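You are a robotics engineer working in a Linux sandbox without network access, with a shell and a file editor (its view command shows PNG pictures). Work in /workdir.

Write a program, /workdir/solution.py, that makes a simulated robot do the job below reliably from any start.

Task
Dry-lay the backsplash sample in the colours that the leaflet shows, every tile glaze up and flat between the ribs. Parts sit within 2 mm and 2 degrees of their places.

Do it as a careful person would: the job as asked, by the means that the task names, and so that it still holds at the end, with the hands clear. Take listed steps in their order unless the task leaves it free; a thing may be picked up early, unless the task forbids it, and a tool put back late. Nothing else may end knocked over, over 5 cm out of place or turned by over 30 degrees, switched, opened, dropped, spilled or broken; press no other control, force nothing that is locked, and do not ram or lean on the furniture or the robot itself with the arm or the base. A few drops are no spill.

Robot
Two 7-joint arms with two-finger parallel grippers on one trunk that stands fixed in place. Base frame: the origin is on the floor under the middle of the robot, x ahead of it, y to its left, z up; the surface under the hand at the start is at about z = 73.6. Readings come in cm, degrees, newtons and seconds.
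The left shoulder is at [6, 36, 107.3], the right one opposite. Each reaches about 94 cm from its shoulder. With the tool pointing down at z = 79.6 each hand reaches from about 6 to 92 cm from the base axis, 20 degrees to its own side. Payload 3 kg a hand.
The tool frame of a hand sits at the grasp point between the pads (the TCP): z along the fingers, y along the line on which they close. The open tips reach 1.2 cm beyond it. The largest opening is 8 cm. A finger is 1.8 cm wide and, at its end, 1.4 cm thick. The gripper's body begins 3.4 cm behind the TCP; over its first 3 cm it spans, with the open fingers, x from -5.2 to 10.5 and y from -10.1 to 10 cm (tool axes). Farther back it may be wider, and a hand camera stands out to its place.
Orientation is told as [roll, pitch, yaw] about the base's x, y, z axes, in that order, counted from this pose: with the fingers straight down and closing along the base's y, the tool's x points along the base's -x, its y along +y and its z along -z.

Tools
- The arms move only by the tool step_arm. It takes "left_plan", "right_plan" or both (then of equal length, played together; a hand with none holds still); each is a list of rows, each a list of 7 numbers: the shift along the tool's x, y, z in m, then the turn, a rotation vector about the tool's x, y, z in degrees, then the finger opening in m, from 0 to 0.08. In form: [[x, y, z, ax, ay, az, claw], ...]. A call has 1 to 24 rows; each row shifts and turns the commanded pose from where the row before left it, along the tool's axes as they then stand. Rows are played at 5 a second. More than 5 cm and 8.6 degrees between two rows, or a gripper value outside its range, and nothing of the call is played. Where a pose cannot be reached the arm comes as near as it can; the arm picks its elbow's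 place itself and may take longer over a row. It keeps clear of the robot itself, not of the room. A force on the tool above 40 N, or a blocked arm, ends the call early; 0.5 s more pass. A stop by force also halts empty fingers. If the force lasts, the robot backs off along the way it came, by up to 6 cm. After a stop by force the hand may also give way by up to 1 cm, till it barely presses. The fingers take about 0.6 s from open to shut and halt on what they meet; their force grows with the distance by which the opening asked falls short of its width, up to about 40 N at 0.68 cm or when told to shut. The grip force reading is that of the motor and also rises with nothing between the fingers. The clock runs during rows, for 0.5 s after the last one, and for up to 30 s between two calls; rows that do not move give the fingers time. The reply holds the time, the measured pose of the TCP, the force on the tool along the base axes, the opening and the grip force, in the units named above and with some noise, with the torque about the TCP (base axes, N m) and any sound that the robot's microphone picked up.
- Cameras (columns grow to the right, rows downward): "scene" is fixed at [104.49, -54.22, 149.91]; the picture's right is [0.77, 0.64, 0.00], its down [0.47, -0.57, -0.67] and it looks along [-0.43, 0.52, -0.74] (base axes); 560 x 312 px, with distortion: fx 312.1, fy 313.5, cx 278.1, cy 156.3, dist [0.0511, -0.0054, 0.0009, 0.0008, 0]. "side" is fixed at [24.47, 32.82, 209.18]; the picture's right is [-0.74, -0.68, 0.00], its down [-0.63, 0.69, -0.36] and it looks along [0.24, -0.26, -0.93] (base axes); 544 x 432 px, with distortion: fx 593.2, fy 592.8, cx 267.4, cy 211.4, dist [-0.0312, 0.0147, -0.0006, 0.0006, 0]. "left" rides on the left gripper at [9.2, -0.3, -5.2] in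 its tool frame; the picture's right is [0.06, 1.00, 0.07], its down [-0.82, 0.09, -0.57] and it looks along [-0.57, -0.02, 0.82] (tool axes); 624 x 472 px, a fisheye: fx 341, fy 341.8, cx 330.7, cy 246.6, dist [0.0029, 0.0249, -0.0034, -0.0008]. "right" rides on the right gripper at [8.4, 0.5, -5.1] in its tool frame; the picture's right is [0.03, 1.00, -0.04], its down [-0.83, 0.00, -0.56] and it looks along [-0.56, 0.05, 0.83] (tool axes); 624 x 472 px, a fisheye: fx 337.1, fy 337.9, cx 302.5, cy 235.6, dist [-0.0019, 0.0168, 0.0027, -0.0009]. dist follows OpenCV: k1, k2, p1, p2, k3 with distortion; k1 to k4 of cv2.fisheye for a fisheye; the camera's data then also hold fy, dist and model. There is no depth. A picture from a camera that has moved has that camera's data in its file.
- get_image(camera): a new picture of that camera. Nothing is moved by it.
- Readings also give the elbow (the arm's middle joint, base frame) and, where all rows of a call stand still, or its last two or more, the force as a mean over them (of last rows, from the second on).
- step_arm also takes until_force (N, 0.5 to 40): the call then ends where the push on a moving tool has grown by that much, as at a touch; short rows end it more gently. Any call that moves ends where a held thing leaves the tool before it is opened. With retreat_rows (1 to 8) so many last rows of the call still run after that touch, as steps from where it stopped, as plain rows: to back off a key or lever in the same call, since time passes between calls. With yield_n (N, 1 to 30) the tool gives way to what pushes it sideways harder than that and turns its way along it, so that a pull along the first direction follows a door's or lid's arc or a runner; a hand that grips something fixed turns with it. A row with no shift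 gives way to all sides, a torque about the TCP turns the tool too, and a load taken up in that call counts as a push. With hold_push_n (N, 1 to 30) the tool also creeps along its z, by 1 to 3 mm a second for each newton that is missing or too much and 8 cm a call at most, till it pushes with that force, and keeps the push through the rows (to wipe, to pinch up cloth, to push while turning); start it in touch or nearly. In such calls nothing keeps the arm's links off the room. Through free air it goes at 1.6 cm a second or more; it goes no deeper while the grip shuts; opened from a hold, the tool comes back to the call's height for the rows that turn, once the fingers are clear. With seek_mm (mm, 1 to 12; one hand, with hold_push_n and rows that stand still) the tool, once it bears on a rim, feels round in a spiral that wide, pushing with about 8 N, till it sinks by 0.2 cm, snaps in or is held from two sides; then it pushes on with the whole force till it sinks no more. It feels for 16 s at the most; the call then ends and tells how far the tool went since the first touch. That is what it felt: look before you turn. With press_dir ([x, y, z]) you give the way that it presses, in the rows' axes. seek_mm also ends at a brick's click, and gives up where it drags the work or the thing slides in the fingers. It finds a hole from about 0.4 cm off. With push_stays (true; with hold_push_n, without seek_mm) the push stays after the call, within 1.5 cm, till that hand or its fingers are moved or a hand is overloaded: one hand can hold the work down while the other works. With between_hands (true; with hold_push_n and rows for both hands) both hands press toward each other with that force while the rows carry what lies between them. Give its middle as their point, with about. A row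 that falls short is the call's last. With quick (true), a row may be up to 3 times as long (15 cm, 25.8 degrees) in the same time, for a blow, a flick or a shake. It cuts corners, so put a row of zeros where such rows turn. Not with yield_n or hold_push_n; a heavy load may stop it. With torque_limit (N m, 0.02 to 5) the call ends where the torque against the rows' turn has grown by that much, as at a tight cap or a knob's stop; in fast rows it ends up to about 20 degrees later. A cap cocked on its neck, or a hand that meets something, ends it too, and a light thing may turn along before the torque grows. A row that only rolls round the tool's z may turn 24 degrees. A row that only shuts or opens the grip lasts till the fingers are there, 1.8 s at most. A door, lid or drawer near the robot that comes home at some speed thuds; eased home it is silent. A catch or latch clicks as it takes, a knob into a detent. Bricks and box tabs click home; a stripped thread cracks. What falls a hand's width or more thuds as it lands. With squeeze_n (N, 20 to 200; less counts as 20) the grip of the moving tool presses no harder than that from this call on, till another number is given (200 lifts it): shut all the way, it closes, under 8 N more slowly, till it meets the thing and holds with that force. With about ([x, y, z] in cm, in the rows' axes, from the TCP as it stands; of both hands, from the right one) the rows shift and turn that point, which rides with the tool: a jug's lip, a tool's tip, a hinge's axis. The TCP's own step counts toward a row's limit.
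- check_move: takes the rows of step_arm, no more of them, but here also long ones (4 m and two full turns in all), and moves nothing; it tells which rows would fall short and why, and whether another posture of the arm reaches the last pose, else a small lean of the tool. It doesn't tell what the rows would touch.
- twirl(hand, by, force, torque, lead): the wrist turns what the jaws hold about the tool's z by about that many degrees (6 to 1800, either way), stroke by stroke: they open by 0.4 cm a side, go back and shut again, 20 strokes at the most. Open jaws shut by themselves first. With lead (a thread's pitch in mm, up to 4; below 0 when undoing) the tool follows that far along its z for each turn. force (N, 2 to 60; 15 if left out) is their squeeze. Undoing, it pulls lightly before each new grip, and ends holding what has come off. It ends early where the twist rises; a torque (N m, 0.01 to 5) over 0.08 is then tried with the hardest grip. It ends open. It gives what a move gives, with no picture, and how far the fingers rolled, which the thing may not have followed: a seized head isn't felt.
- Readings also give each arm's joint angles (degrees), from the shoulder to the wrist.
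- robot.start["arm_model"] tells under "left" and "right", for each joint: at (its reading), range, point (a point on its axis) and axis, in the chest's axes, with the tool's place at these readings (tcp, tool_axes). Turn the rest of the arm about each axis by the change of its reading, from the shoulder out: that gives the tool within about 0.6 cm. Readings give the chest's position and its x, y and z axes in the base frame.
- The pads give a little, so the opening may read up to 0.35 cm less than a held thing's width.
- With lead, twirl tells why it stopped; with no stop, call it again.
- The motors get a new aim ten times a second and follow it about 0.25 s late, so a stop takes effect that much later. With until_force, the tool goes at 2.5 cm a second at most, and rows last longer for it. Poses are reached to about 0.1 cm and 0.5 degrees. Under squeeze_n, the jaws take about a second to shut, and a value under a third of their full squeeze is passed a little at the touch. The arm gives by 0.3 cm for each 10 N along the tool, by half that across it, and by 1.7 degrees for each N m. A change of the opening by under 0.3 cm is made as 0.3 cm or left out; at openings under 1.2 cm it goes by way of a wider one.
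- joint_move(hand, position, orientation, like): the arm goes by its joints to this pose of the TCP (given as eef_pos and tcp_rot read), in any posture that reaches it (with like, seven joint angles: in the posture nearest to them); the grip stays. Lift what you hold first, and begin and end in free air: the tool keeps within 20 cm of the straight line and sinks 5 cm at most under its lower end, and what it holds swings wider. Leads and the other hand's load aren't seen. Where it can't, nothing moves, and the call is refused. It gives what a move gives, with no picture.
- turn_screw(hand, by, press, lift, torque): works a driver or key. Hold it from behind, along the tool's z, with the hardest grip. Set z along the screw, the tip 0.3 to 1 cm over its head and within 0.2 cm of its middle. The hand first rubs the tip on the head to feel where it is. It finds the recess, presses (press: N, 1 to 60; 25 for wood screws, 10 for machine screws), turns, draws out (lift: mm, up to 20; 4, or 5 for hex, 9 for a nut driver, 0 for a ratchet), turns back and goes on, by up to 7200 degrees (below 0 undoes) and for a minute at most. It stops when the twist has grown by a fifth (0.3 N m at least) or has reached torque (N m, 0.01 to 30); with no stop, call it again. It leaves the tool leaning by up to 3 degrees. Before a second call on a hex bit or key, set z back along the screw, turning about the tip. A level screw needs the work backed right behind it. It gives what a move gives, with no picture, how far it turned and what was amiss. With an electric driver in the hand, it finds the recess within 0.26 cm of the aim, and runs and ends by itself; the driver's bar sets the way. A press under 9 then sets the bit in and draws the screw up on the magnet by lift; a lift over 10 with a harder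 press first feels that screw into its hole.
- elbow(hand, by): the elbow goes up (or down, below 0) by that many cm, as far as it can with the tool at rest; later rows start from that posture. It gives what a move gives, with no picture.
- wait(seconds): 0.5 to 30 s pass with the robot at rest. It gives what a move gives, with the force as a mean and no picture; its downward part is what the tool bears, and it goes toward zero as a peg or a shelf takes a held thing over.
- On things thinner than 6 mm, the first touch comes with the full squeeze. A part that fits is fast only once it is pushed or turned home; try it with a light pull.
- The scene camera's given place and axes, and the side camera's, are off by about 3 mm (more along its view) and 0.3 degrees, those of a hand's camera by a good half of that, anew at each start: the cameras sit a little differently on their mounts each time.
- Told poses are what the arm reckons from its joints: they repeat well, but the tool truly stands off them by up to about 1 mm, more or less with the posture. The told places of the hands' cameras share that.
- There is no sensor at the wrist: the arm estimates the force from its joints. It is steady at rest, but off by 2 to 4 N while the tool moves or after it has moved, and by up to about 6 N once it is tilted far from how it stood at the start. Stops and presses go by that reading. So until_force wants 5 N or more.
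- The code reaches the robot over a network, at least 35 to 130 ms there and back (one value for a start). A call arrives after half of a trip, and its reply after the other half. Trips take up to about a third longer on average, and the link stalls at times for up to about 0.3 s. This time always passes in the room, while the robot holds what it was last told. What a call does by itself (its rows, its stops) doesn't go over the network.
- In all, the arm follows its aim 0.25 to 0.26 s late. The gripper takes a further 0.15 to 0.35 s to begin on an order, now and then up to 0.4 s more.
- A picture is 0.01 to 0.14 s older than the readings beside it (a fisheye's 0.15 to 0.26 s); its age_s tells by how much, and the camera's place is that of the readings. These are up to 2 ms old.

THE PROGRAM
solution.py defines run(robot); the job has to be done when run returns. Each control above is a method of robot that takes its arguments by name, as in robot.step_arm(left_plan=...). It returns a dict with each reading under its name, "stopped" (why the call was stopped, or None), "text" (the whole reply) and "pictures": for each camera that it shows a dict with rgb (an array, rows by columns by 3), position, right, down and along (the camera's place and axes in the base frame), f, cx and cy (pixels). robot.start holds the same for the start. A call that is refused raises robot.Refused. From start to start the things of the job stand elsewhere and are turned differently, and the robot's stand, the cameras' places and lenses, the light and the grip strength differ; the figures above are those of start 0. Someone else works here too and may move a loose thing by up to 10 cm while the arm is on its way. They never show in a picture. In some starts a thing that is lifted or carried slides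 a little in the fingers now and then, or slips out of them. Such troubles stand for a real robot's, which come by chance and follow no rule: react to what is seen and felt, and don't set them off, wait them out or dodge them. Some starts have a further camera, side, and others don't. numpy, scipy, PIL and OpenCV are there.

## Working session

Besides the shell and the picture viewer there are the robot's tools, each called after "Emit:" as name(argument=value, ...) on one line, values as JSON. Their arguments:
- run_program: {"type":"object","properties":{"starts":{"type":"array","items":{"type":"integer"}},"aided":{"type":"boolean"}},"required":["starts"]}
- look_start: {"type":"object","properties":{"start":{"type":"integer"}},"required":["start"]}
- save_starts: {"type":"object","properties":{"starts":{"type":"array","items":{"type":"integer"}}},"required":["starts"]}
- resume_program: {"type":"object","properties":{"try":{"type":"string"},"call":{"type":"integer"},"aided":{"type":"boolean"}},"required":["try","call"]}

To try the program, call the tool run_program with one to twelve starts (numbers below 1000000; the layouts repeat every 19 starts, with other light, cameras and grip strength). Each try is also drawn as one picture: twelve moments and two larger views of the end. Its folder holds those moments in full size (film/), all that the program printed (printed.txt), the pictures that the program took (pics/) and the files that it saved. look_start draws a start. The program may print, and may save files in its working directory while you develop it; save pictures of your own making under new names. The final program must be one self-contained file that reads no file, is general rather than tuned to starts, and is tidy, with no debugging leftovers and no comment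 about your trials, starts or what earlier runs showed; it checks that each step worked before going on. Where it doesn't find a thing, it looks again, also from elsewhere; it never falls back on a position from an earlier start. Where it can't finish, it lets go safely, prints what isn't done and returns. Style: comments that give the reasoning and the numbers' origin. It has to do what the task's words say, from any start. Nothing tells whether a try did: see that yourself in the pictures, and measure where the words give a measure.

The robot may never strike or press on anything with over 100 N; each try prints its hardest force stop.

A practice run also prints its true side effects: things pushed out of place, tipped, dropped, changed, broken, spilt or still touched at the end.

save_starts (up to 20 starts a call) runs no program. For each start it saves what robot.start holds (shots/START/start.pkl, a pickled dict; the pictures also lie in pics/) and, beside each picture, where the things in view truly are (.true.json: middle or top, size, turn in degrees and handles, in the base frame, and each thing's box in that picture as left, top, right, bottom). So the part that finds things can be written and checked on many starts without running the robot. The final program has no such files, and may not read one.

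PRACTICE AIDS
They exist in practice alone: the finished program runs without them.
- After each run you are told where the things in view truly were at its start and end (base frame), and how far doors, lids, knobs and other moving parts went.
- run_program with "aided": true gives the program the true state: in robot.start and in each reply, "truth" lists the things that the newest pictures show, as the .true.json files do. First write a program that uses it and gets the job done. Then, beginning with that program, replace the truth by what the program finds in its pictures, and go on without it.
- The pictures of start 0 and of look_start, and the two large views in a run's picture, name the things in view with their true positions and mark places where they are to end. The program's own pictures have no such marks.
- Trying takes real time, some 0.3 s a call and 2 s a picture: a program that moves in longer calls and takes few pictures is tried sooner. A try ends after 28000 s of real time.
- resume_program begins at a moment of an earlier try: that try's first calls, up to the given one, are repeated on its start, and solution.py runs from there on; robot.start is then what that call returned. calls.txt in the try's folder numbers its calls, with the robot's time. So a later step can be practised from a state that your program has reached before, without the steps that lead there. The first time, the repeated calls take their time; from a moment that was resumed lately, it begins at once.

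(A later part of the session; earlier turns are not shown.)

```bash
cd /workdir && cat src/c_vision.py src/d_finding.py
```

```text
# ------------------------------------------------- fitting models to edges
class View:
    """A picture of a hand's fisheye camera."""

    def __init__(self, picture, mount, hand):
        self.rgb = np.asarray(picture['rgb'], np.float32)
        axes = np.array([picture['right'], picture['down'], picture['along']], float).T
        self.told = Pose(picture['position'], Rotation.from_matrix(axes).as_matrix())
        self.mount = mount     # the told pose's error; shared with the arm, which refines it
        self.hand = hand       # boxes of the hand, which hide what is behind them
        self.focal = np.array([picture['f'], picture['fy']], float)
        self.centre = np.array([picture['cx'], picture['cy']], float)
        self.lens = [*np.array(picture['dist'], float)[::-1], 1.0]

    @property
    def camera(self):
        return self.told.nudged(self.mount)

    def project(self, points, camera=None):
        q = (camera or self.camera).local(points)
        off = np.hypot(q[..., 0], q[..., 1]) + 1e-9
        angle = np.minimum(np.arctan2(off, q[..., 2]), 1.5)
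        radius = angle * np.polyval(self.lens, angle ** 2)
        return q[..., :2] * (radius / off)[..., None] * self.focal + self.centre

    def sample(self, pixels):
        pixels = pixels.astype(np.float32)
        return cv2.remap(self.rgb, pixels[..., 0], pixels[..., 1], cv2.INTER_LINEAR,
                         borderMode=cv2.BORDER_REPLICATE)

    def sees(self, points, others=()):
        """Whether points lie in the picture, short of its black corners, and are not hidden."""
        pixels, eye = self.project(points), self.camera.p
        size = np.array(self.rgb.shape[1::-1])
        seen = ((pixels > 6) & (pixels < size - 7)).all(-1)
        seen &= np.linalg.norm((pixels - self.centre) / self.focal, axis=-1) < 0.98
        for box in self.hand:
            seen &= np.isinf(box.entry(eye, points, 0.2))
        short = points + 0.2 * unit(eye - points)      # what a point lies on doesn't hide it
        for box in others:
            seen &= np.isinf(box.entry(eye, short, 0.08))
        return seen

    def overlooks(self, tile):
        """Whether a tile is in view from 40 degrees up; from lower, its height and gloss mislead."""
        return unit(self.camera.p - tile.pose.p)[2] > 0.64 and self.sees(tile.corners()).any()

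    def tints(self, grid):
        return tint(self.sample(self.project(grid)))


class Marks:
    """The steps in one picture that may be a model's edges.

    Each edge point gets a profile across the edge, averaged over 0.6 cm along
    it, and keeps that profile's four best steps within `reach`.
    """

    def __init__(self, view, model, others, reach):
        pose, eye = model.pose, view.camera.p
        points, along, change = model.edges(pose.local(eye))
        ends = pose.place(points[:, None] + along[:, None] * np.linspace(-0.3, 0.3, 7)[:, None])
        seen = view.sees(ends[:, ::3], others).all(1)
        self.view, self.points, self.along = view, points[seen], along[seen]
        line = view.project(ends[seen])
        self.pixels = line[:, 3]
        self.normals = unit(line[:, 6] - line[:, 0]) @ [[0, 1], [-1, 0]]
        self.zoom = view.focal[0] / np.linalg.norm(ends[seen, 3] - eye, axis=1)    # pixels per cm
        self.offsets = self.strength = np.zeros((0, 4))
        if seen.any():
            self.find_steps(line, change[seen], reach * self.zoom + 2)

    def find_steps(self, line, change, reach):
        last = np.ceil(reach.max()) + 4
        across = np.arange(-last, last + 0.1, 0.5)
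        pixels = line[:, :, None] + self.normals[:, None, None] * across[:, None]
        rgb = self.view.sample(pixels.reshape(len(line), -1, 2)).reshape(len(line), 7, -1, 3).mean(1)
        slope = gaussian_filter1d(rgb, 1.6, axis=1, order=1)
        # A change of hue counts more than one of brightness, which glints and shadows also make.
        slope += 1.5 * (slope - slope.mean(2, keepdims=True))
        step = np.linalg.norm(slope, axis=2)
        before, after = np.roll(step, 1, 1), np.roll(step, -1, 1)
        peak = (step > before) & (step >= after) & (abs(across) < reach[:, None])
        place = across + 0.25 * (after - before) / np.maximum(2 * step - before - after, 1e-6)
        contrast = step / (gaussian_filter1d(rgb.mean(2), 5, axis=1) + 20)
        weights = np.array([1, 2, 2])
        met = unit(gaussian_filter1d(tint(rgb), 2.5, axis=1, order=1) * weights)
        alike = ramp((met * unit(change * weights)[:, None]).sum(2), -0.1, 0.4)
        alike[~change.any(1)] = 1
        strength = peak * alike * np.tanh(np.maximum(contrast - 0.012, 0) / 0.06)    # grain makes 0.01
        best = np.argsort(-strength, 1)[:, :4]
        self.offsets = np.take_along_axis(np.where(peak, place, 1e3), best, 1)
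        self.strength = np.take_along_axis(strength, best, 1)

    def shift(self, pose, scale=1.0, camera=None):
        """How many pixels each edge point moves across its edge for another pose."""
        pixels = self.view.project(pose.place(self.points * scale), camera)
        return ((pixels - self.pixels) * self.normals).sum(1)


def align(marks, shifts, x, spread, reach):
    """Find the parameters x with which shifts(x) puts the edge points on marked steps.

    Each point is shared softly among its steps, within a window that narrows
    from `reach` to a third of it, so that the points agree on one pose and
    stray steps drop out.  `spread` is how far x is expected to lie from zero.
    Returns x, its covariance and for each point how well it sits on a step.
    """
    offsets, strength, zoom = (np.concatenate([getattr(m, name) for m in marks])
                               for name in ('offsets', 'strength', 'zoom'))
    now = shifts(x)
    slopes = np.array([(shifts(x + 1e-3 * e) - now) / 1e-3 for e in np.eye(len(x))]).T
    prior, move = np.diag(1 / np.square(spread)), np.zeros(len(x))
    for window in np.geomspace(reach / 2, reach / 6, 8):
        miss = offsets - (now + slopes @ move)[:, None]
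        width = np.maximum(window * zoom, 0.8)[:, None]
        share = strength ** 2 * np.exp(-0.5 * (miss / width) ** 2)
        share /= share.sum(1, keepdims=True) + 0.15
        # Points of one edge err together, so none counts for better than a pixel.
        share /= np.maximum(width / 2, 1) ** 2
        firmness = slopes.T @ (slopes * share.sum(1)[:, None]) + prior
        move += np.linalg.solve(firmness, slopes.T @ (share * miss).sum(1) - prior @ (x + move))
    miss = offsets - (now + slopes @ move)[:, None]
    near = ramp(abs(miss) / np.maximum(0.05 * zoom, 1.0)[:, None], 2, 1)
    return x + move, np.linalg.inv(firmness), (ramp(strength, 0, 0.35) * near).max(1)


@dataclass
class Fit:
    model: object
    support: float             # share of the edge points in view that sit on a step
    count: int                 # number of edge points in view
    covariance: np.ndarray

    def __lt__(self, other):
        return self.support < other.support


def fit(model, views, others, spread, reach):
    """Move a tile or the board, which lies within about `reach`, onto its edges."""
    start, x = model.pose, np.zeros(6)
    for window in np.geomspace(reach, 0.1, 3 if reach > 0.3 else 2):
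        marks = [Marks(view, model, others, window) for view in views]
        x, covariance, sits = align(
            marks, lambda y: np.concatenate([m.shift(start.nudged(y)) for m in marks]), x, spread, window)
        model = model.moved(start.nudged(x))
    # A narrow tile's short ends count as much as its long sides, which any stripe would match.
    lengthwise = np.concatenate([abs(m.along[:, 0]) > 0.5 for m in marks])
    support = np.mean([sits[use].sum() / max(use.sum(), 3) for use in (lengthwise, ~lengthwise)])
    return Fit(model, support, len(sits), covariance)


def calibrate(board, views):
    """Fit the board's pose and scale and the error of the camera's mount to one arm's views.

    The mount's error (about 0.3 cm and 0.3 degrees) turns with the hand while
    the board stays, so views from several sides tell them apart.  Only their
    heights can't be told apart: the board's is kept as it was felt.
    """
    mount, start, x = views[0].mount, board, np.zeros(13)
    spread = [1, 1, 0.005, 0.05, 0.05, 2, 0.03] + [0.3] * 6
    for window in (0.9, 0.5, 0.25, 0.12, 0.1):
        marks = [Marks(view, board, (), window) for view in views]
        stretch = start.scale / board.scale
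        x, _, sits = align(marks, lambda y: np.concatenate(
            [m.shift(start.pose.nudged(y), stretch * (1 + y[6]), m.view.told.nudged(y[7:])) for m in marks]),
            x, spread, window)
        board = Board(start.pose.nudged(x), start.scale * (1 + x[6]), start.laid)
        mount[:] = x[7:]
    return board, sits.sum() / max(len(sits), 100)


# -------------------------------------------------------- finding the board
def detail(image, fine, coarse):
    """What is left of an image between two blurs, which are given in cells."""
    image = image.astype(np.float32)
    return cv2.GaussianBlur(image, (0, 0), fine) - cv2.GaussianBlur(image, (0, 0), coarse)


def peak(scores):
    index = np.unravel_index(scores.argmax(), scores.shape)
    return scores[index], index


def sight_board(view, height):
    """The board as it would lie with its floor at this height, or None if it doesn't show.

    The ribs make thin dark lines; their pattern is matched at every place,
    turn and size in the picture as seen from above.
    """
    cell, half = 0.4, 56
    grid = lattice((-30, -60), (60, 60), cell) + [*view.camera.p[:2], height + RIB_HEIGHT / 2]
    lines = np.clip(-detail(view.tints(grid)[..., 0], 0.7, 2), -0.06, 0.06) * view.sees(grid)

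    def match(yaw, scale):
        pattern = np.zeros((2 * half + 1,) * 2, np.uint8)
        ends = np.array(rib_lines()) @ turn(z=yaw)[:2, :2].T * scale / cell + half
        cv2.polylines(pattern, np.int32(ends[..., ::-1] * 16), False, 255, 1, cv2.LINE_AA, 4)
        scores = cv2.matchTemplate(lines, detail(pattern, 0.7, 2), cv2.TM_CCORR_NORMED)
        return (*peak(scores), yaw, scale)

    _, _, yaw, scale = max(match(a, s) for a in range(-42, 43, 3) for s in np.arange(0.88, 1.13, 0.04))
    score, (row, column), yaw, scale = max(
        match(yaw + a / 2, scale + s / 100) for a in range(-3, 4) for s in range(-2, 3))
    if score < 0.3:            # the board scores about 0.55, wood grain under 0.2
        return None
    return Board(Pose(grid[row + half, column + half], turn(z=yaw)).at_height(height), scale, {})


def board_at(sightings, height):
    """Each (eye, board) slid along its line of sight to this height: their mean and spread."""
    shares = [(eye[2] - height) / (eye[2] - board.pose.p[2]) for eye, board in sightings]
    slid = np.array([[*(eye + k * (board.pose.p - eye)), board.pose.yaw, k * board.scale]
                     for k, (eye, board) in zip(shares, sightings)])
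    *middle, yaw, scale = slid.mean(0)
    return Board(Pose(middle, turn(z=yaw)), scale, {}), np.linalg.norm(slid[:, :2].std(0))


# ------------------------------------------------------ reading the leaflet
def leaflet_plane(views, board):
    """The plane behind the board in which two views show the same print.

    Its x runs up the sheet from the table, its z out of the print.
    """
    grid = lattice((3, -15), (21, 15), 0.15)

    def plane(x):
        ahead, slope, yaw = x
        return board.pose @ Pose([ahead, 0, -SLAB[2] - BASE[2]], turn(z=yaw) @ turn(y=-slope))

    def unlike(x):
        one, other = (detail(view.tints(plane(x).place(grid))[..., 0], 1.5, 12) for view in views)
        return -np.corrcoef(one.ravel(), other.ravel())[0, 1]

    start = np.array(min(itertools.product(range(18, 42, 2), [60], (-12, 0, 12)), key=unlike), float)
    steps = np.vstack([np.zeros(3), np.diag([1, 4, 4])])
    return plane(minimize(unlike, start, method='Nelder-Mead',
                          options={'initial_simplex': start + steps, 'xatol': 0.03}).x)


def read_panel(view, sheet):
    """Find the drawing "from above" on the sheet: each pocket's colour and the sheet as a box.

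    The drawing is the place and size at which every pocket of the board's
    pattern is filled with a colour that its shape comes in.
    """
    cell = 0.1
    grid = lattice((0, -32), (30, 32), cell)
    tints, seen = view.tints(sheet.place(grid)), view.sees(sheet.place(grid))
    paper = np.median(view.tints(sheet.place(lattice((3, -15), (21, 15), 0.5))), (0, 1))
    tints += TINT['white'] - paper
    maps = {colour: np.float32(likeness(tints, colour) * seen) for colour in CELLS}
    # Printed white is a shade darker than the paper, so bare paper doesn't pass for it.
    maps['white'] = np.float32(ramp(tints[..., 0], -0.1, 0.1) * seen)
    best = (0,)
    for size in np.geomspace(0.25, 0.45, 24):          # of the drawing against the board
        reach = int(3 * PITCH * size / cell) + 1
        fills = []
        for pocket in POCKETS:
            corners = np.round(pocket_corners(pocket, 0.8) * size / cell).astype(int)
            row, column = corners.mean(0).astype(int) + reach
            rows, columns = np.subtract(seen.shape, 2 * reach)
            fills.append({colour: cv2.blur(maps[colour], tuple(np.ptp(corners, axis=0)[::-1]))
                          [row:row + rows, column:column + columns]
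                          for colour in CELLS if CELLS[colour] == pocket[2:4]})
        score, at = peak(np.mean([np.max(list(fill.values()), 0) for fill in fills], 0))
        if score > best[0]:
            best = (score, size, grid[at[0] + reach, at[1] + reach],
                    [max((fill[colour][at], colour) for colour in fill) for fill in fills])
    _, size, middle, fills = best
    if min(fills)[0] < 0.5:
        return None
    # The drawing is in the right corner of a sheet that is 3.3 times as wide.
    width = 6 * PITCH * size
    box = span_box(sheet, (0, middle[1] - 0.7 * width, -3), (2.5 * width, middle[1] + 2.7 * width, 0))
    return {pocket: colour for pocket, (_, colour) in zip(POCKETS, fills)}, box


# -------------------------------------------------------- finding the tiles
# How far a tile may be from a first guess: x, y, z and the turns about them.
FLAT = (0.6, 0.6, 0.04, 0.2, 0.2, 6)
LEANING = (0.6, 0.6, 0.1, 2, 1.5, 6)
GRIPPED = (0.4, 0.1, 0.03, 0.3, 0.3, 1)
HELD = (0.05, 0.03, 0.03, 0.3, 0.7, 0.3)
CLEAR = 0.88                   # nine tiles in ten have this support, and stray edges don't reach it


def plank_tint(view, board):
    """The plank's tint in this picture, from the plank itself and from the empty pockets."""
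    plank = board.plank
    grid = plank.pose.place(lattice(-plank.half[:2], plank.half[:2], 1.0) + plank.half[2] * UP)
    on_board = (abs(board.pose.local(grid))[..., :2] < np.array(SLAB[:2]) / 2 * board.scale).all(-1)
    tints = view.tints(grid) - on_board[..., None] * np.array(TINT['board'])
    seen = view.sees(grid, board.laid_tiles())
    return np.median(tints[seen] if seen.sum() > 60 else tint(view.rgb).reshape(-1, 3), 0)


def shows_colour(tile, views, board, others):
    """The share of a tile's top that has its colour, each spot taken where it glints least."""
    grid = tile.pose.place(lattice(0.4 - tile.half[:2], tile.half[:2] - 0.4, 0.6) + tile.half[2] * UP)
    tints = np.array([view.tints(grid) - plank_tint(view, board) for view in views])
    seen = np.array([view.sees(grid, others) for view in views])
    dullest = np.where(seen, tints[..., 0], np.inf).argmin(0)
    like = likeness(np.take_along_axis(tints, dullest[None, ..., None], 0)[0], tile.top_colour)
    return like[seen.any(0)].sum() / max(seen.any(0).sum(), like.size / 2)


def resting(tile, solids, margin):
    """The tile let down on the solids: on the plane over them that is lowest under its middle.

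    What reaches under it by less than `margin` doesn't bear it.
    """
    level = Pose(tile.pose.p, turn(z=tile.pose.yaw))
    points = lattice(margin - tile.half[:2], tile.half[:2] - margin, 0.2).reshape(-1, 3)
    under = heights(solids, level.place(points), 0.04)
    *slope, height = linprog(UP, -(points + UP), -under, bounds=(None, None)).x
    lean = turn(*np.degrees(np.arctan([slope[1], -slope[0]])))
    return tile.moved(level.at_height(height) @ Pose(R=lean) @ Pose(tile.half[2] * UP))


def locate(guess, views, solids):
    """Fit a roughly placed tile as it would rest on the solids.

    A side shows as two parallel edges and the fit may settle on the wrong one,
    and a tile may hang on something by a mere corner.  So a poor fit is tried
    again with a wider foot and from each side of the best one so far, provided
    that there is a second view to tell a higher tile from a nearer one.
    """
    solids = [box for box in solids if box.distance(guess.pose.p) < guess.half[0] + 5]

    def attempt(tile, shift, margin):
        tile = tile.moved(tile.pose @ Pose([*shift, 0]))
        for foot, reach in ((margin, 0.7), (margin / 3, 0.35)):
            tile = resting(tile.moved(tile.pose @ Pose(-tile.half[2] * UP)), solids, foot)
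            found = fit(tile, views, solids, FLAT if tile.pose.tilt < 0.5 else LEANING, reach)
            tile = found.model
        # Tiles seldom lean, but a leaning model fits stray edges more easily: it is marked down.
        return replace(found, support=found.support - tile.pose.tilt / 400)

    best = attempt(guess, (0, 0), 0.4)
    if guess.pose.tilt > 3:
        best = max(fit(guess, views, solids, LEANING, 0.3), best)
    for step in (0.6, 1.5, 0.6) if len(views) > 1 else ():
        centre = best.model
        for shift, margin in [((0, 0), -0.4)] + [(step * way, 0.15) for way in SIDEWAYS]:
            if best.support < CLEAR:
                best = max(best, attempt(centre, shift, margin))
        if best.support < 0.25:
            break
    return best


def patches(like, half, cell):
    """Rectangles in a map that are high inside and low all round: (score, row and column, yaw)."""
    near, yaws = lattice((-9, -9), (9, 9), cell), np.arange(0, 180, 5)
    cells = lattice((0, 0), np.subtract(like.shape, 1) * cell, cell)
    scores = []
    for yaw in yaws:
        out = (abs(near @ turn(z=yaw)) - half)[..., :2].max(-1)
        inside, ring = out < 0, (out > 0.1) & (out < 0.9)
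        scores.append(cv2.filter2D(like, -1, inside / inside.sum() - ring / ring.sum()))
    scores = np.array(scores)
    for _ in range(7):
        score, (index, row, column) = peak(scores)
        if score < 0.22:       # a tile in plain view scores over 0.6
            return
        yield score, (row, column), yaws[index]
        patch = Pose(cells[row, column], turn(z=yaws[index]))
        scores[:, (abs(patch.local(cells)) < 1.4 * half)[..., :2].all(-1)] = 0


def tile_guesses(views, board, colours, known, tumbled):
    """Tiles for the places where a patch of their shape has their glaze's colour, or the clay's.

    The pictures are laid on the surface in which the tiles' tops would lie.
    That is smoothed, as a tile bridges the steps under it.
    """
    cell = 0.3
    grid = board.pose.place(lattice((-33, -57), (30, 57), cell))
    grid[..., 2] = cv2.GaussianBlur(heights(board.solids() + known, grid), (0, 0), 0.8 / cell) + THICK
    tints = np.array([view.tints(grid) - plank_tint(view, board) for view in views])
    seen = np.array([view.sees(grid) for view in views])
    guesses = []
    for colour in colours:
        like = likeness(tints, 'clay' if tumbled else colour)
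        for layer, view in zip(like, views):
            # Where a known tile shows this colour, there's no telling if another lies on it.
            beyond = grid + 8 * unit(grid - view.camera.p)
            for tile in board.laid_tiles() + known:
                if tumbled or tile.colour == colour:
                    layer[np.isfinite(tile.entry(view.camera.p, beyond, 0.2))] *= 0.4
        like = np.float32((like * seen).sum(0) / np.maximum(seen.sum(0), 1))
        for score, at, yaw in patches(like, board.tile(colour, Pose()).half, cell):
            for face, more in (('back', 0), ('side', 0), ('side', 180)) if tumbled else (('glaze', 0),):
                pose = Pose(grid[at] - THICK / 2 * UP, board.pose.R @ turn(z=yaw + more))
                guesses.append((score, board.tile(colour, pose, face)))
    return [tile for _, tile in sorted(guesses, key=lambda guess: -guess[0])]


def find_tiles(views, board, missing, known, least, tumbled=False):
    """Loose tiles, up to the `missing` number of each colour, apart from the `known` ones.

    A guess counts if its edges have the `least` support and nearly all its top
    has the right colour; shadows and glints fall short in one or the other.
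    """
    scores, tiles = {}, []
    for guess in tile_guesses(views, board, missing, known, tumbled) if missing else ():
        if sum(tile.colour == guess.colour and scores[tile] > CLEAR for tile in tiles) == missing[guess.colour]:
            continue
        beside = known + [tile for tile in tiles if tile.distance(guess.pose.p) > 0.5]
        close = sorted((view for view in views if view.overlooks(guess)),
                       key=lambda view: guess.distance(view.camera.p))[:3]
        if not close:
            continue
        found = locate(guess, close, board.solids(each_rib=True) + beside)
        if found.support > least and found.count > (35 if tumbled else 20):
            share = shows_colour(found.model, views, board, board.laid_tiles() + beside)
            if share > 0.8:
                scores[found.model] = found.support * share
        tiles = []
        for tile in sorted(scores, key=scores.get, reverse=True):
            if (sum(other.colour == tile.colour for other in tiles) < missing[tile.colour]
                    and all(other.distance(tile.pose.p) > 0.2 for other in board.laid_tiles() + known + tiles)):
                tiles.append(tile)
    return tiles
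```

```bash
cd /workdir && cat src/e_arm.py src/f_planning.py; dev/build.sh final; python -m pyflakes solution.py; awk 'length>120' solution.py | wc -l
```

```text
# ----------------------------------------------------------------- the arms
class Setback(Exception):
    """A step did not work; the hand is made free and the step is planned anew."""


TOUCH = 6      # the lightest touch that stands out of the force reading's 2 to 4 N of error
GUARD = 9      # ends a move near things when it meets what it should not
UPRIGHT = [0, 0, 0, 120, 0, 60, 0]     # joint angles with the elbow straight over the arm


class Arm:
    def __init__(self, robot, name):
        self.robot, self.name = robot, name
        self.side = 1 if name == 'left' else -1
        model = robot.start['arm_model'][name]
        self.shoulder = np.add(robot.start['chest position'], model['point'][0])
        self.middle = np.mean(model['range'][-1]) * self.side      # of the wrist's turn
        self.mount = np.zeros(6)       # error of the camera's told pose
        self.offset = np.zeros(3)      # makes both arms agree on where the board is
        self.read(robot.start)
        self.aim, self.opening = self.pose, min(self.gap, OPEN)

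    def read(self, reply):
        angles = Rotation.from_euler('xyz', reply[self.name + '_tcp_rot'], degrees=True)
        self.pose = Pose(reply[self.name + '_eef_pos'] + self.offset, angles.as_matrix() @ DOWN)
        self.gap = reply[self.name + '_finger_gap']
        self.wound_up = abs(reply[self.name + '_joint angles'][2]) > 40

    def rebase(self, shift):
        self.offset = self.offset + shift
        self.pose, self.aim = self.pose.shifted(shift), self.aim.shifted(shift)

    def bearing(self, point):
        x, y, _ = point - self.shoulder
        return np.degrees(np.arctan2(y, x))

    def twist(self, pose):
        """The wrist's turn, counted from the middle of its range: the yaw less the arm's bearing."""
        return (pose.yaw - self.bearing(pose.p) - self.middle + 180) % 360 - 180

    def strain(self, pose):
        """Least, and 0, with the camera on the robot's side and a little outward."""
        return abs(self.twist(pose) - 25 * self.side) / 100

    def slack(self, pose):
        """How much farther than this pose the arm could stretch.

        By the arm model the wrist lies 20.7 cm behind the TCP and 8.8 cm off
        the tool's axis, and at most 71.9 cm from the shoulder.
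        """
        if abs(self.twist(pose)) > 150:        # the joint goes 164 degrees either way
            return -np.inf
        x, y, z = pose.local(self.shoulder)
        return 71.9 - np.hypot(np.hypot(x, y) - 8.8, z + 20.7)

    def nearest(self, pose):
        """The pose, drawn level toward the shoulder until it is well in reach."""
        inward = unit((self.shoulder - pose.p) * [1, 1, 0])
        return next((pose.shifted(k * inward) for k in range(40) if self.slack(pose.shifted(k * inward)) > 2), pose)

    def way(self, start, goal, step):
        """Poses up to the goal, at most `step` cm and 8 degrees apart."""
        yaw = self.twist(goal) + self.bearing(goal.p) - self.twist(start) - self.bearing(start.p)
        lean = turn_vector(start.R.T @ turn(z=-yaw) @ goal.R)
        shift = goal.p - start.p
        count = int(max(np.linalg.norm(shift) / step, (abs(yaw) + np.linalg.norm(lean)) / 8)) + 1
        return [Pose(start.p + t * shift, turn(z=t * yaw) @ start.R @ turn(*t * lean))
                for t in np.arange(1, count + 1) / count]

    def move(self, *goals, step=4.0, opening=None, rest=2, **options):
        """Go through the goals and stand for `rest` rows.  Returns why it was stopped, if it was."""
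        self.opening = self.opening if opening is None else opening
        poses = [self.aim]
        for goal in goals:
            poses += self.way(poses[-1], goal, step)
        rows = []
        for pose in poses[1:] + poses[-1:] * rest:
            change = self.aim.inverse() @ pose
            row = np.r_[change.p.round(2), turn_vector(change.R).round(1)]
            self.aim = self.aim.nudged(row)
            rows.append(np.r_[row[:3] / 100, row[3:], self.opening / 100].tolist())
        for first in range(0, len(rows), 24):
            try:
                reply = self.robot.step_arm(**{self.name + '_plan': rows[first:first + 24]}, **options)
            except self.robot.Refused as refusal:
                self.aim = self.pose
                raise Setback(f'a move was refused: {refusal}') from refusal
            self.read(reply)
            if reply['stopped']:
                break
        # After a stop, or a row that fell short, the robot goes on from where the tool is.
        if reply['stopped'] or np.linalg.norm(self.aim.p - self.pose.p) > 1:
            self.aim = self.pose
        return reply['stopped']

    def correct(self, goal):
        """Take out the last millimetre that friction in the joints leaves after a move."""
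        for _ in range(3):
            error = self.pose.inverse() @ goal
            if np.linalg.norm(error.p * [1, 1, 0.5]) < 0.045 and np.linalg.norm(turn_vector(error.R)) < 0.45:
                break
            self.aim = self.pose
            self.move(goal, rest=1)

    def unwind(self):
        """Put the elbow back up.

        It wanders each time the hand passes near the shoulder, which changes
        the tool's error and in the end runs a joint to its stop.
        """
        angles = Rotation.from_matrix(self.pose.R @ DOWN).as_euler('xyz', degrees=True)
        with suppress(self.robot.Refused):
            self.read(self.robot.joint_move(hand=self.name, position=(self.pose.p - self.offset).tolist(),
                                            orientation=angles.tolist(), like=UPRIGHT))
            self.aim = self.pose

    def set_fingers(self, opening):
        self.move(opening=min(opening, OPEN), rest=1)

    def feel(self, goal):
        """Creep toward the goal.  Returns whether something was touched on the way."""
        return bool(self.move(goal, step=0.1, rest=0, until_force=TOUCH))

    def look(self):
        picture = self.robot.get_image(camera=self.name)['pictures'][self.name]
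        view = View(picture, self.mount, hand_boxes(self.pose, self.gap))
        view.told = view.told.shifted(self.offset)
        return view


# ----------------------------------------------------------------- planning
# The fingertips take a tile by its top 0.3 cm only.  When they come down on
# the neighbours, its underside is then 0.2 cm down between the ribs.
GRIP_DEPTH = 0.3
PLAY = 0.3                     # the fingers come down this much wider than the tile
SLACK = 0.7                    # an arm stays this far short of its full stretch
TIPPED = Pose(R=turn(x=30))    # a border tile on its side falls over from 28 degrees on


def turns_of(tile):
    """The turns about its z that leave a tile looking the same."""
    return [Pose(R=turn(z=yaw)) for yaw in range(0, 360, 90 if tile.half[0] == tile.half[1] else 180)]


def holds_of(tile, square_on):
    """Poses of the tool in a tile's axes in which it grips the tile, each with a cost.

    Only a grip that is square on will do for laying.  A leaning hand reaches
    farther and clears the leaflet, as long as one fingertip stays over the
    plank while the other still gets below the tile's edge.
    """
    offsets = [x for x in np.arange(-3, 4) * 0.8 if abs(x) < tile.half[0] - 1.3]
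    ways = itertools.product((0, 0.24, -0.24, 0.46, -0.46), range(-28, 29, 7), offsets)
    for (stagger, pitch, offset), turned in itertools.product([(0, 0, 0)] if square_on else ways, turns_of(tile)):
        roll = np.degrees(np.arctan(stagger / (2 * tile.half[1])))
        depth = GRIP_DEPTH + 0.42 * abs(stagger) - 0.8 * abs(np.sin(np.radians(pitch)))
        tips = Pose([offset, 0, tile.half[2] - depth], turn(x=roll) @ turn(y=pitch) @ DOWN)
        yield abs(offset) + 6 * abs(stagger) + abs(pitch) / 6, turned @ tips @ Pose(-TIP * UP)


@dataclass
class Grip:
    arm: Arm
    tile: Tile
    hold: Pose


class Scene:
    """What is known of the table, and what the arms can do on it."""

    def __init__(self, arms):
        self.arms, self.board = arms, None
        self.fixtures, self.loose = [], []     # the leaflet; the tiles that are not laid yet
        self.margin = 0.1      # room beside the fingers: twice the error of a close look

    def solids(self, but=None, each_rib=False):
        return self.board.solids(each_rib) + self.fixtures + [t for t in self.loose if t is not but]

    def fallen(self, tile):
        """Whether a loose tile lies on the board or on another tile."""
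        return tile.pose.p[2] > self.board.pose.p[2] - 0.3

    def clear(self, tool, gap, solids):
        points = tool.place(hand_points(gap, self.margin))
        return all(box.distance(points).min() > 0.02 for box in solids)

    def laying_pose(self, arm, pocket, tile, hold):
        """Where the tool stands when the tile that it holds lies in the pocket."""
        seat = self.board.seat(pocket)
        return min((seat @ turned @ hold for turned in turns_of(tile)), key=arm.strain)

    def layers(self, pocket):
        """The arms that reach this pocket, the nearer first."""
        tool = self.board.seat(pocket) @ Pose(2 * UP)
        slack = {arm: arm.slack(Pose(tool.p, DOWN)) for arm in self.arms}
        return sorted((arm for arm in self.arms if slack[arm] > SLACK), key=lambda arm: -slack[arm])

    def grips(self, tile, arms, square_on, solids):
        """The grips on a tile that are in reach and have room, best first."""
        options = []
        for cost, hold in holds_of(tile, square_on):
            tool = tile.pose @ hold
            for arm in arms:
                if arm.slack(tool) > SLACK and tool.tilt < 35:
                    options.append((cost + arm.strain(tool) + 1.5 / arm.slack(tool), arm, hold))
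        solids = [box for box in solids if box.distance(tile.pose.p) < 16]
        for cost, arm, hold in sorted(options, key=lambda option: option[0]):
            if self.clear(tile.pose @ hold, 2 * tile.half[1] + PLAY, solids):
                yield cost, Grip(arm, tile, hold)

    def laying_grip(self, tile, pocket, solids):
        """The best grip with which this tile goes straight to the pocket: (cost, grip) or None."""
        way = np.linalg.norm(self.board.seat(pocket).p - tile.pose.p)
        return next(((cost + way / 10, grip) for cost, grip in self.grips(tile, self.layers(pocket), True, solids)
                     if grip.arm.slack(self.laying_pose(grip.arm, pocket, tile, grip.hold)) > SLACK), None)

    def free_place(self, grip, pocket):
        """A pose on the table before the plank from which the tile can go on to the pocket.

        A tile that is held on its side is tipped there toward its back.
        """
        board, tile = self.board, grip.tile
        flat, solids = board.tile(tile.colour, Pose()), self.solids(but=tile)
        lean = TIPPED if tile.face == 'side' else Pose()
        front = (BASE_AHEAD - BASE[0] / 2) * board.scale - flat.half[1] - 3
        table = -(SLAB[2] + BASE[2]) * board.scale
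        spots = [board.pose @ Pose([x, y, table], turn(z=90)) @ turned for x in (front, front - 6)
                 for y in range(-30, 31, 3) for turned in turns_of(tile)]

        def cost(spot):
            turning = abs(grip.arm.twist(spot @ grip.hold) - grip.arm.twist(tile.pose @ grip.hold))
            return (np.linalg.norm(spot.p - tile.pose.p) + np.linalg.norm(spot.p - board.seat(pocket).p)
                    + turning / 10)

        for spot in sorted(spots, key=cost):
            place = (spot @ lean).shifted(abs(lean.R[2]) @ tile.half * UP)
            tool = place @ grip.hold
            if (grip.arm.slack(tool) > 3 * SLACK
                    and all(t.distance(place.p) > tile.half[0] + 3 for t in self.loose if t is not tile)
                    and self.clear(tool, 2 * tile.half[1] + PLAY, solids)
                    and self.laying_grip(flat.moved(spot.shifted(flat.half[2] * UP)), pocket, solids)):
                return place
        return None

    def pressing_poses(self, tile):
        """Arms and poses with the shut fingertips on a tile's middle, the most upright first."""
        top = tile.pose.place(tile.half[2] * UP)
        corners = lattice((-FINGER_WIDTH / 2, -FINGER_THICK), (FINGER_WIDTH / 2, FINGER_THICK), 2) + TIP * UP
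        for lean, yaw in itertools.product(range(0, 36, 5), (0, -90, -180)):
            for arm in sorted(self.arms, key=lambda arm: np.linalg.norm(top - arm.shoulder)):
                R = turn(z=arm.bearing(top)) @ turn(y=-lean) @ turn(z=yaw * arm.side) @ DOWN
                tips = corners.reshape(-1, 3) @ R.T
                depth = tips @ tile.pose.R[:, 2]
                yield arm, Pose(top - tips[depth < depth.min() + 0.1].mean(0), R)

    def slid(self, tile, way):
        """The tile as it would lie after each centimetre of a slide.

        The slide ends before a side meets something, and before more than a
        quarter of the tile stands out over an edge.
        """
        ground, solids = self.solids(but=tile), self.solids(but=tile, each_rib=True)
        rim, normals = outline(tile.half, 0.25, 0)
        front = rim[normals @ tile.pose.R.T @ way > 0.1] - tile.half[2] * UP
        core = tile.pose.place(outline(tile.half * 0.5, 2, 0)[0])
        level = heights(ground, core).min()
        for length in range(1, 15):
            near = [box for box in solids if box.distance(tile.pose.p) < tile.half[0] + 3]
            climb = max(0, -way @ tile.pose.R[:, 2]) * UP
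            ahead = tile.pose.place(front) + np.linspace(0.2, 1, 5)[:, None, None] * (way + climb)
            if ((heights(near, ahead, 0.15) > ahead[..., 2] + 0.25).any()
                    or heights(ground, core + length * way).min() < level - 0.1):
                return
            tile = resting(tile.moved(tile.pose.shifted(way)), near, 0.15)
            yield tile

    def slides(self, tile, longest):
        """The slides that a fingertip can make, the shortest first: (arm, tool, the tile afterwards)."""
        solids = self.solids(but=tile)
        presses = [(arm, tool) for arm, tool in self.pressing_poses(tile)
                   if arm.slack(tool) > SLACK and self.clear(tool, 0, solids)]
        courses = [self.slid(tile, turn(z=angle)[:, 0]) for angle in self.board.pose.yaw + np.arange(0, 360, 22.5)]
        for ends in itertools.islice(itertools.zip_longest(*courses), longest if presses else 0):
            for after in filter(None, ends):
                for arm, tool in presses:
                    end = tool.shifted(after.pose.p - tile.pose.p)
                    if arm.slack(end) > SLACK and self.clear(end, 0, solids):
                        yield arm, tool, after
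                        break

    def plan(self, tiles, pocket, may_lay=True):
        """The next thing to do to get one of these tiles to the pocket.

        Laying it at once is best.  Next best is a short slide that gives the
        fingers room or brings it in reach, then carrying it to the table
        between both arms, and last a slide after which that can be done.
        """
        def fetch(tile, solids):
            for cost, grip in itertools.islice(self.grips(tile, self.arms, False, solids), 12):
                if self.free_place(grip, pocket):
                    return cost, grip
            return None

        def lay(tile, solids):
            return self.laying_grip(tile, pocket, solids)

        for kind, test, longest in (('lay', lay, 5), ('fetch', fetch, 15))[0 if may_lay else 1:]:
            options = list(filter(None, (test(tile, self.solids(but=tile)) for tile in tiles)))
            if options:
                return kind, min(options, key=lambda option: option[0])[1:]
            # A pressed tile may catch on a rib, so on the board a slide is the last resort.
            for tile in (tile for tile in tiles if kind == 'fetch' or not self.fallen(tile)):
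                solids = self.solids(but=tile)
                for arm, tool, after in self.slides(tile, longest):
                    shift = after.pose.p - tile.pose.p
                    # A slide may fall a little short, so it has to serve 0.4 cm before its end too.
                    if test(after, solids) and test(after.moved(after.pose.shifted(-0.4 * unit(shift))), solids):
                        options.append((np.linalg.norm(shift), arm, tile, tool, shift))
                        break
            if options:
                return 'slide', min(options, key=lambda option: option[0])[1:]
        return None, ()


1609 solution.py
0
python3.13: No module named pyflakes
```

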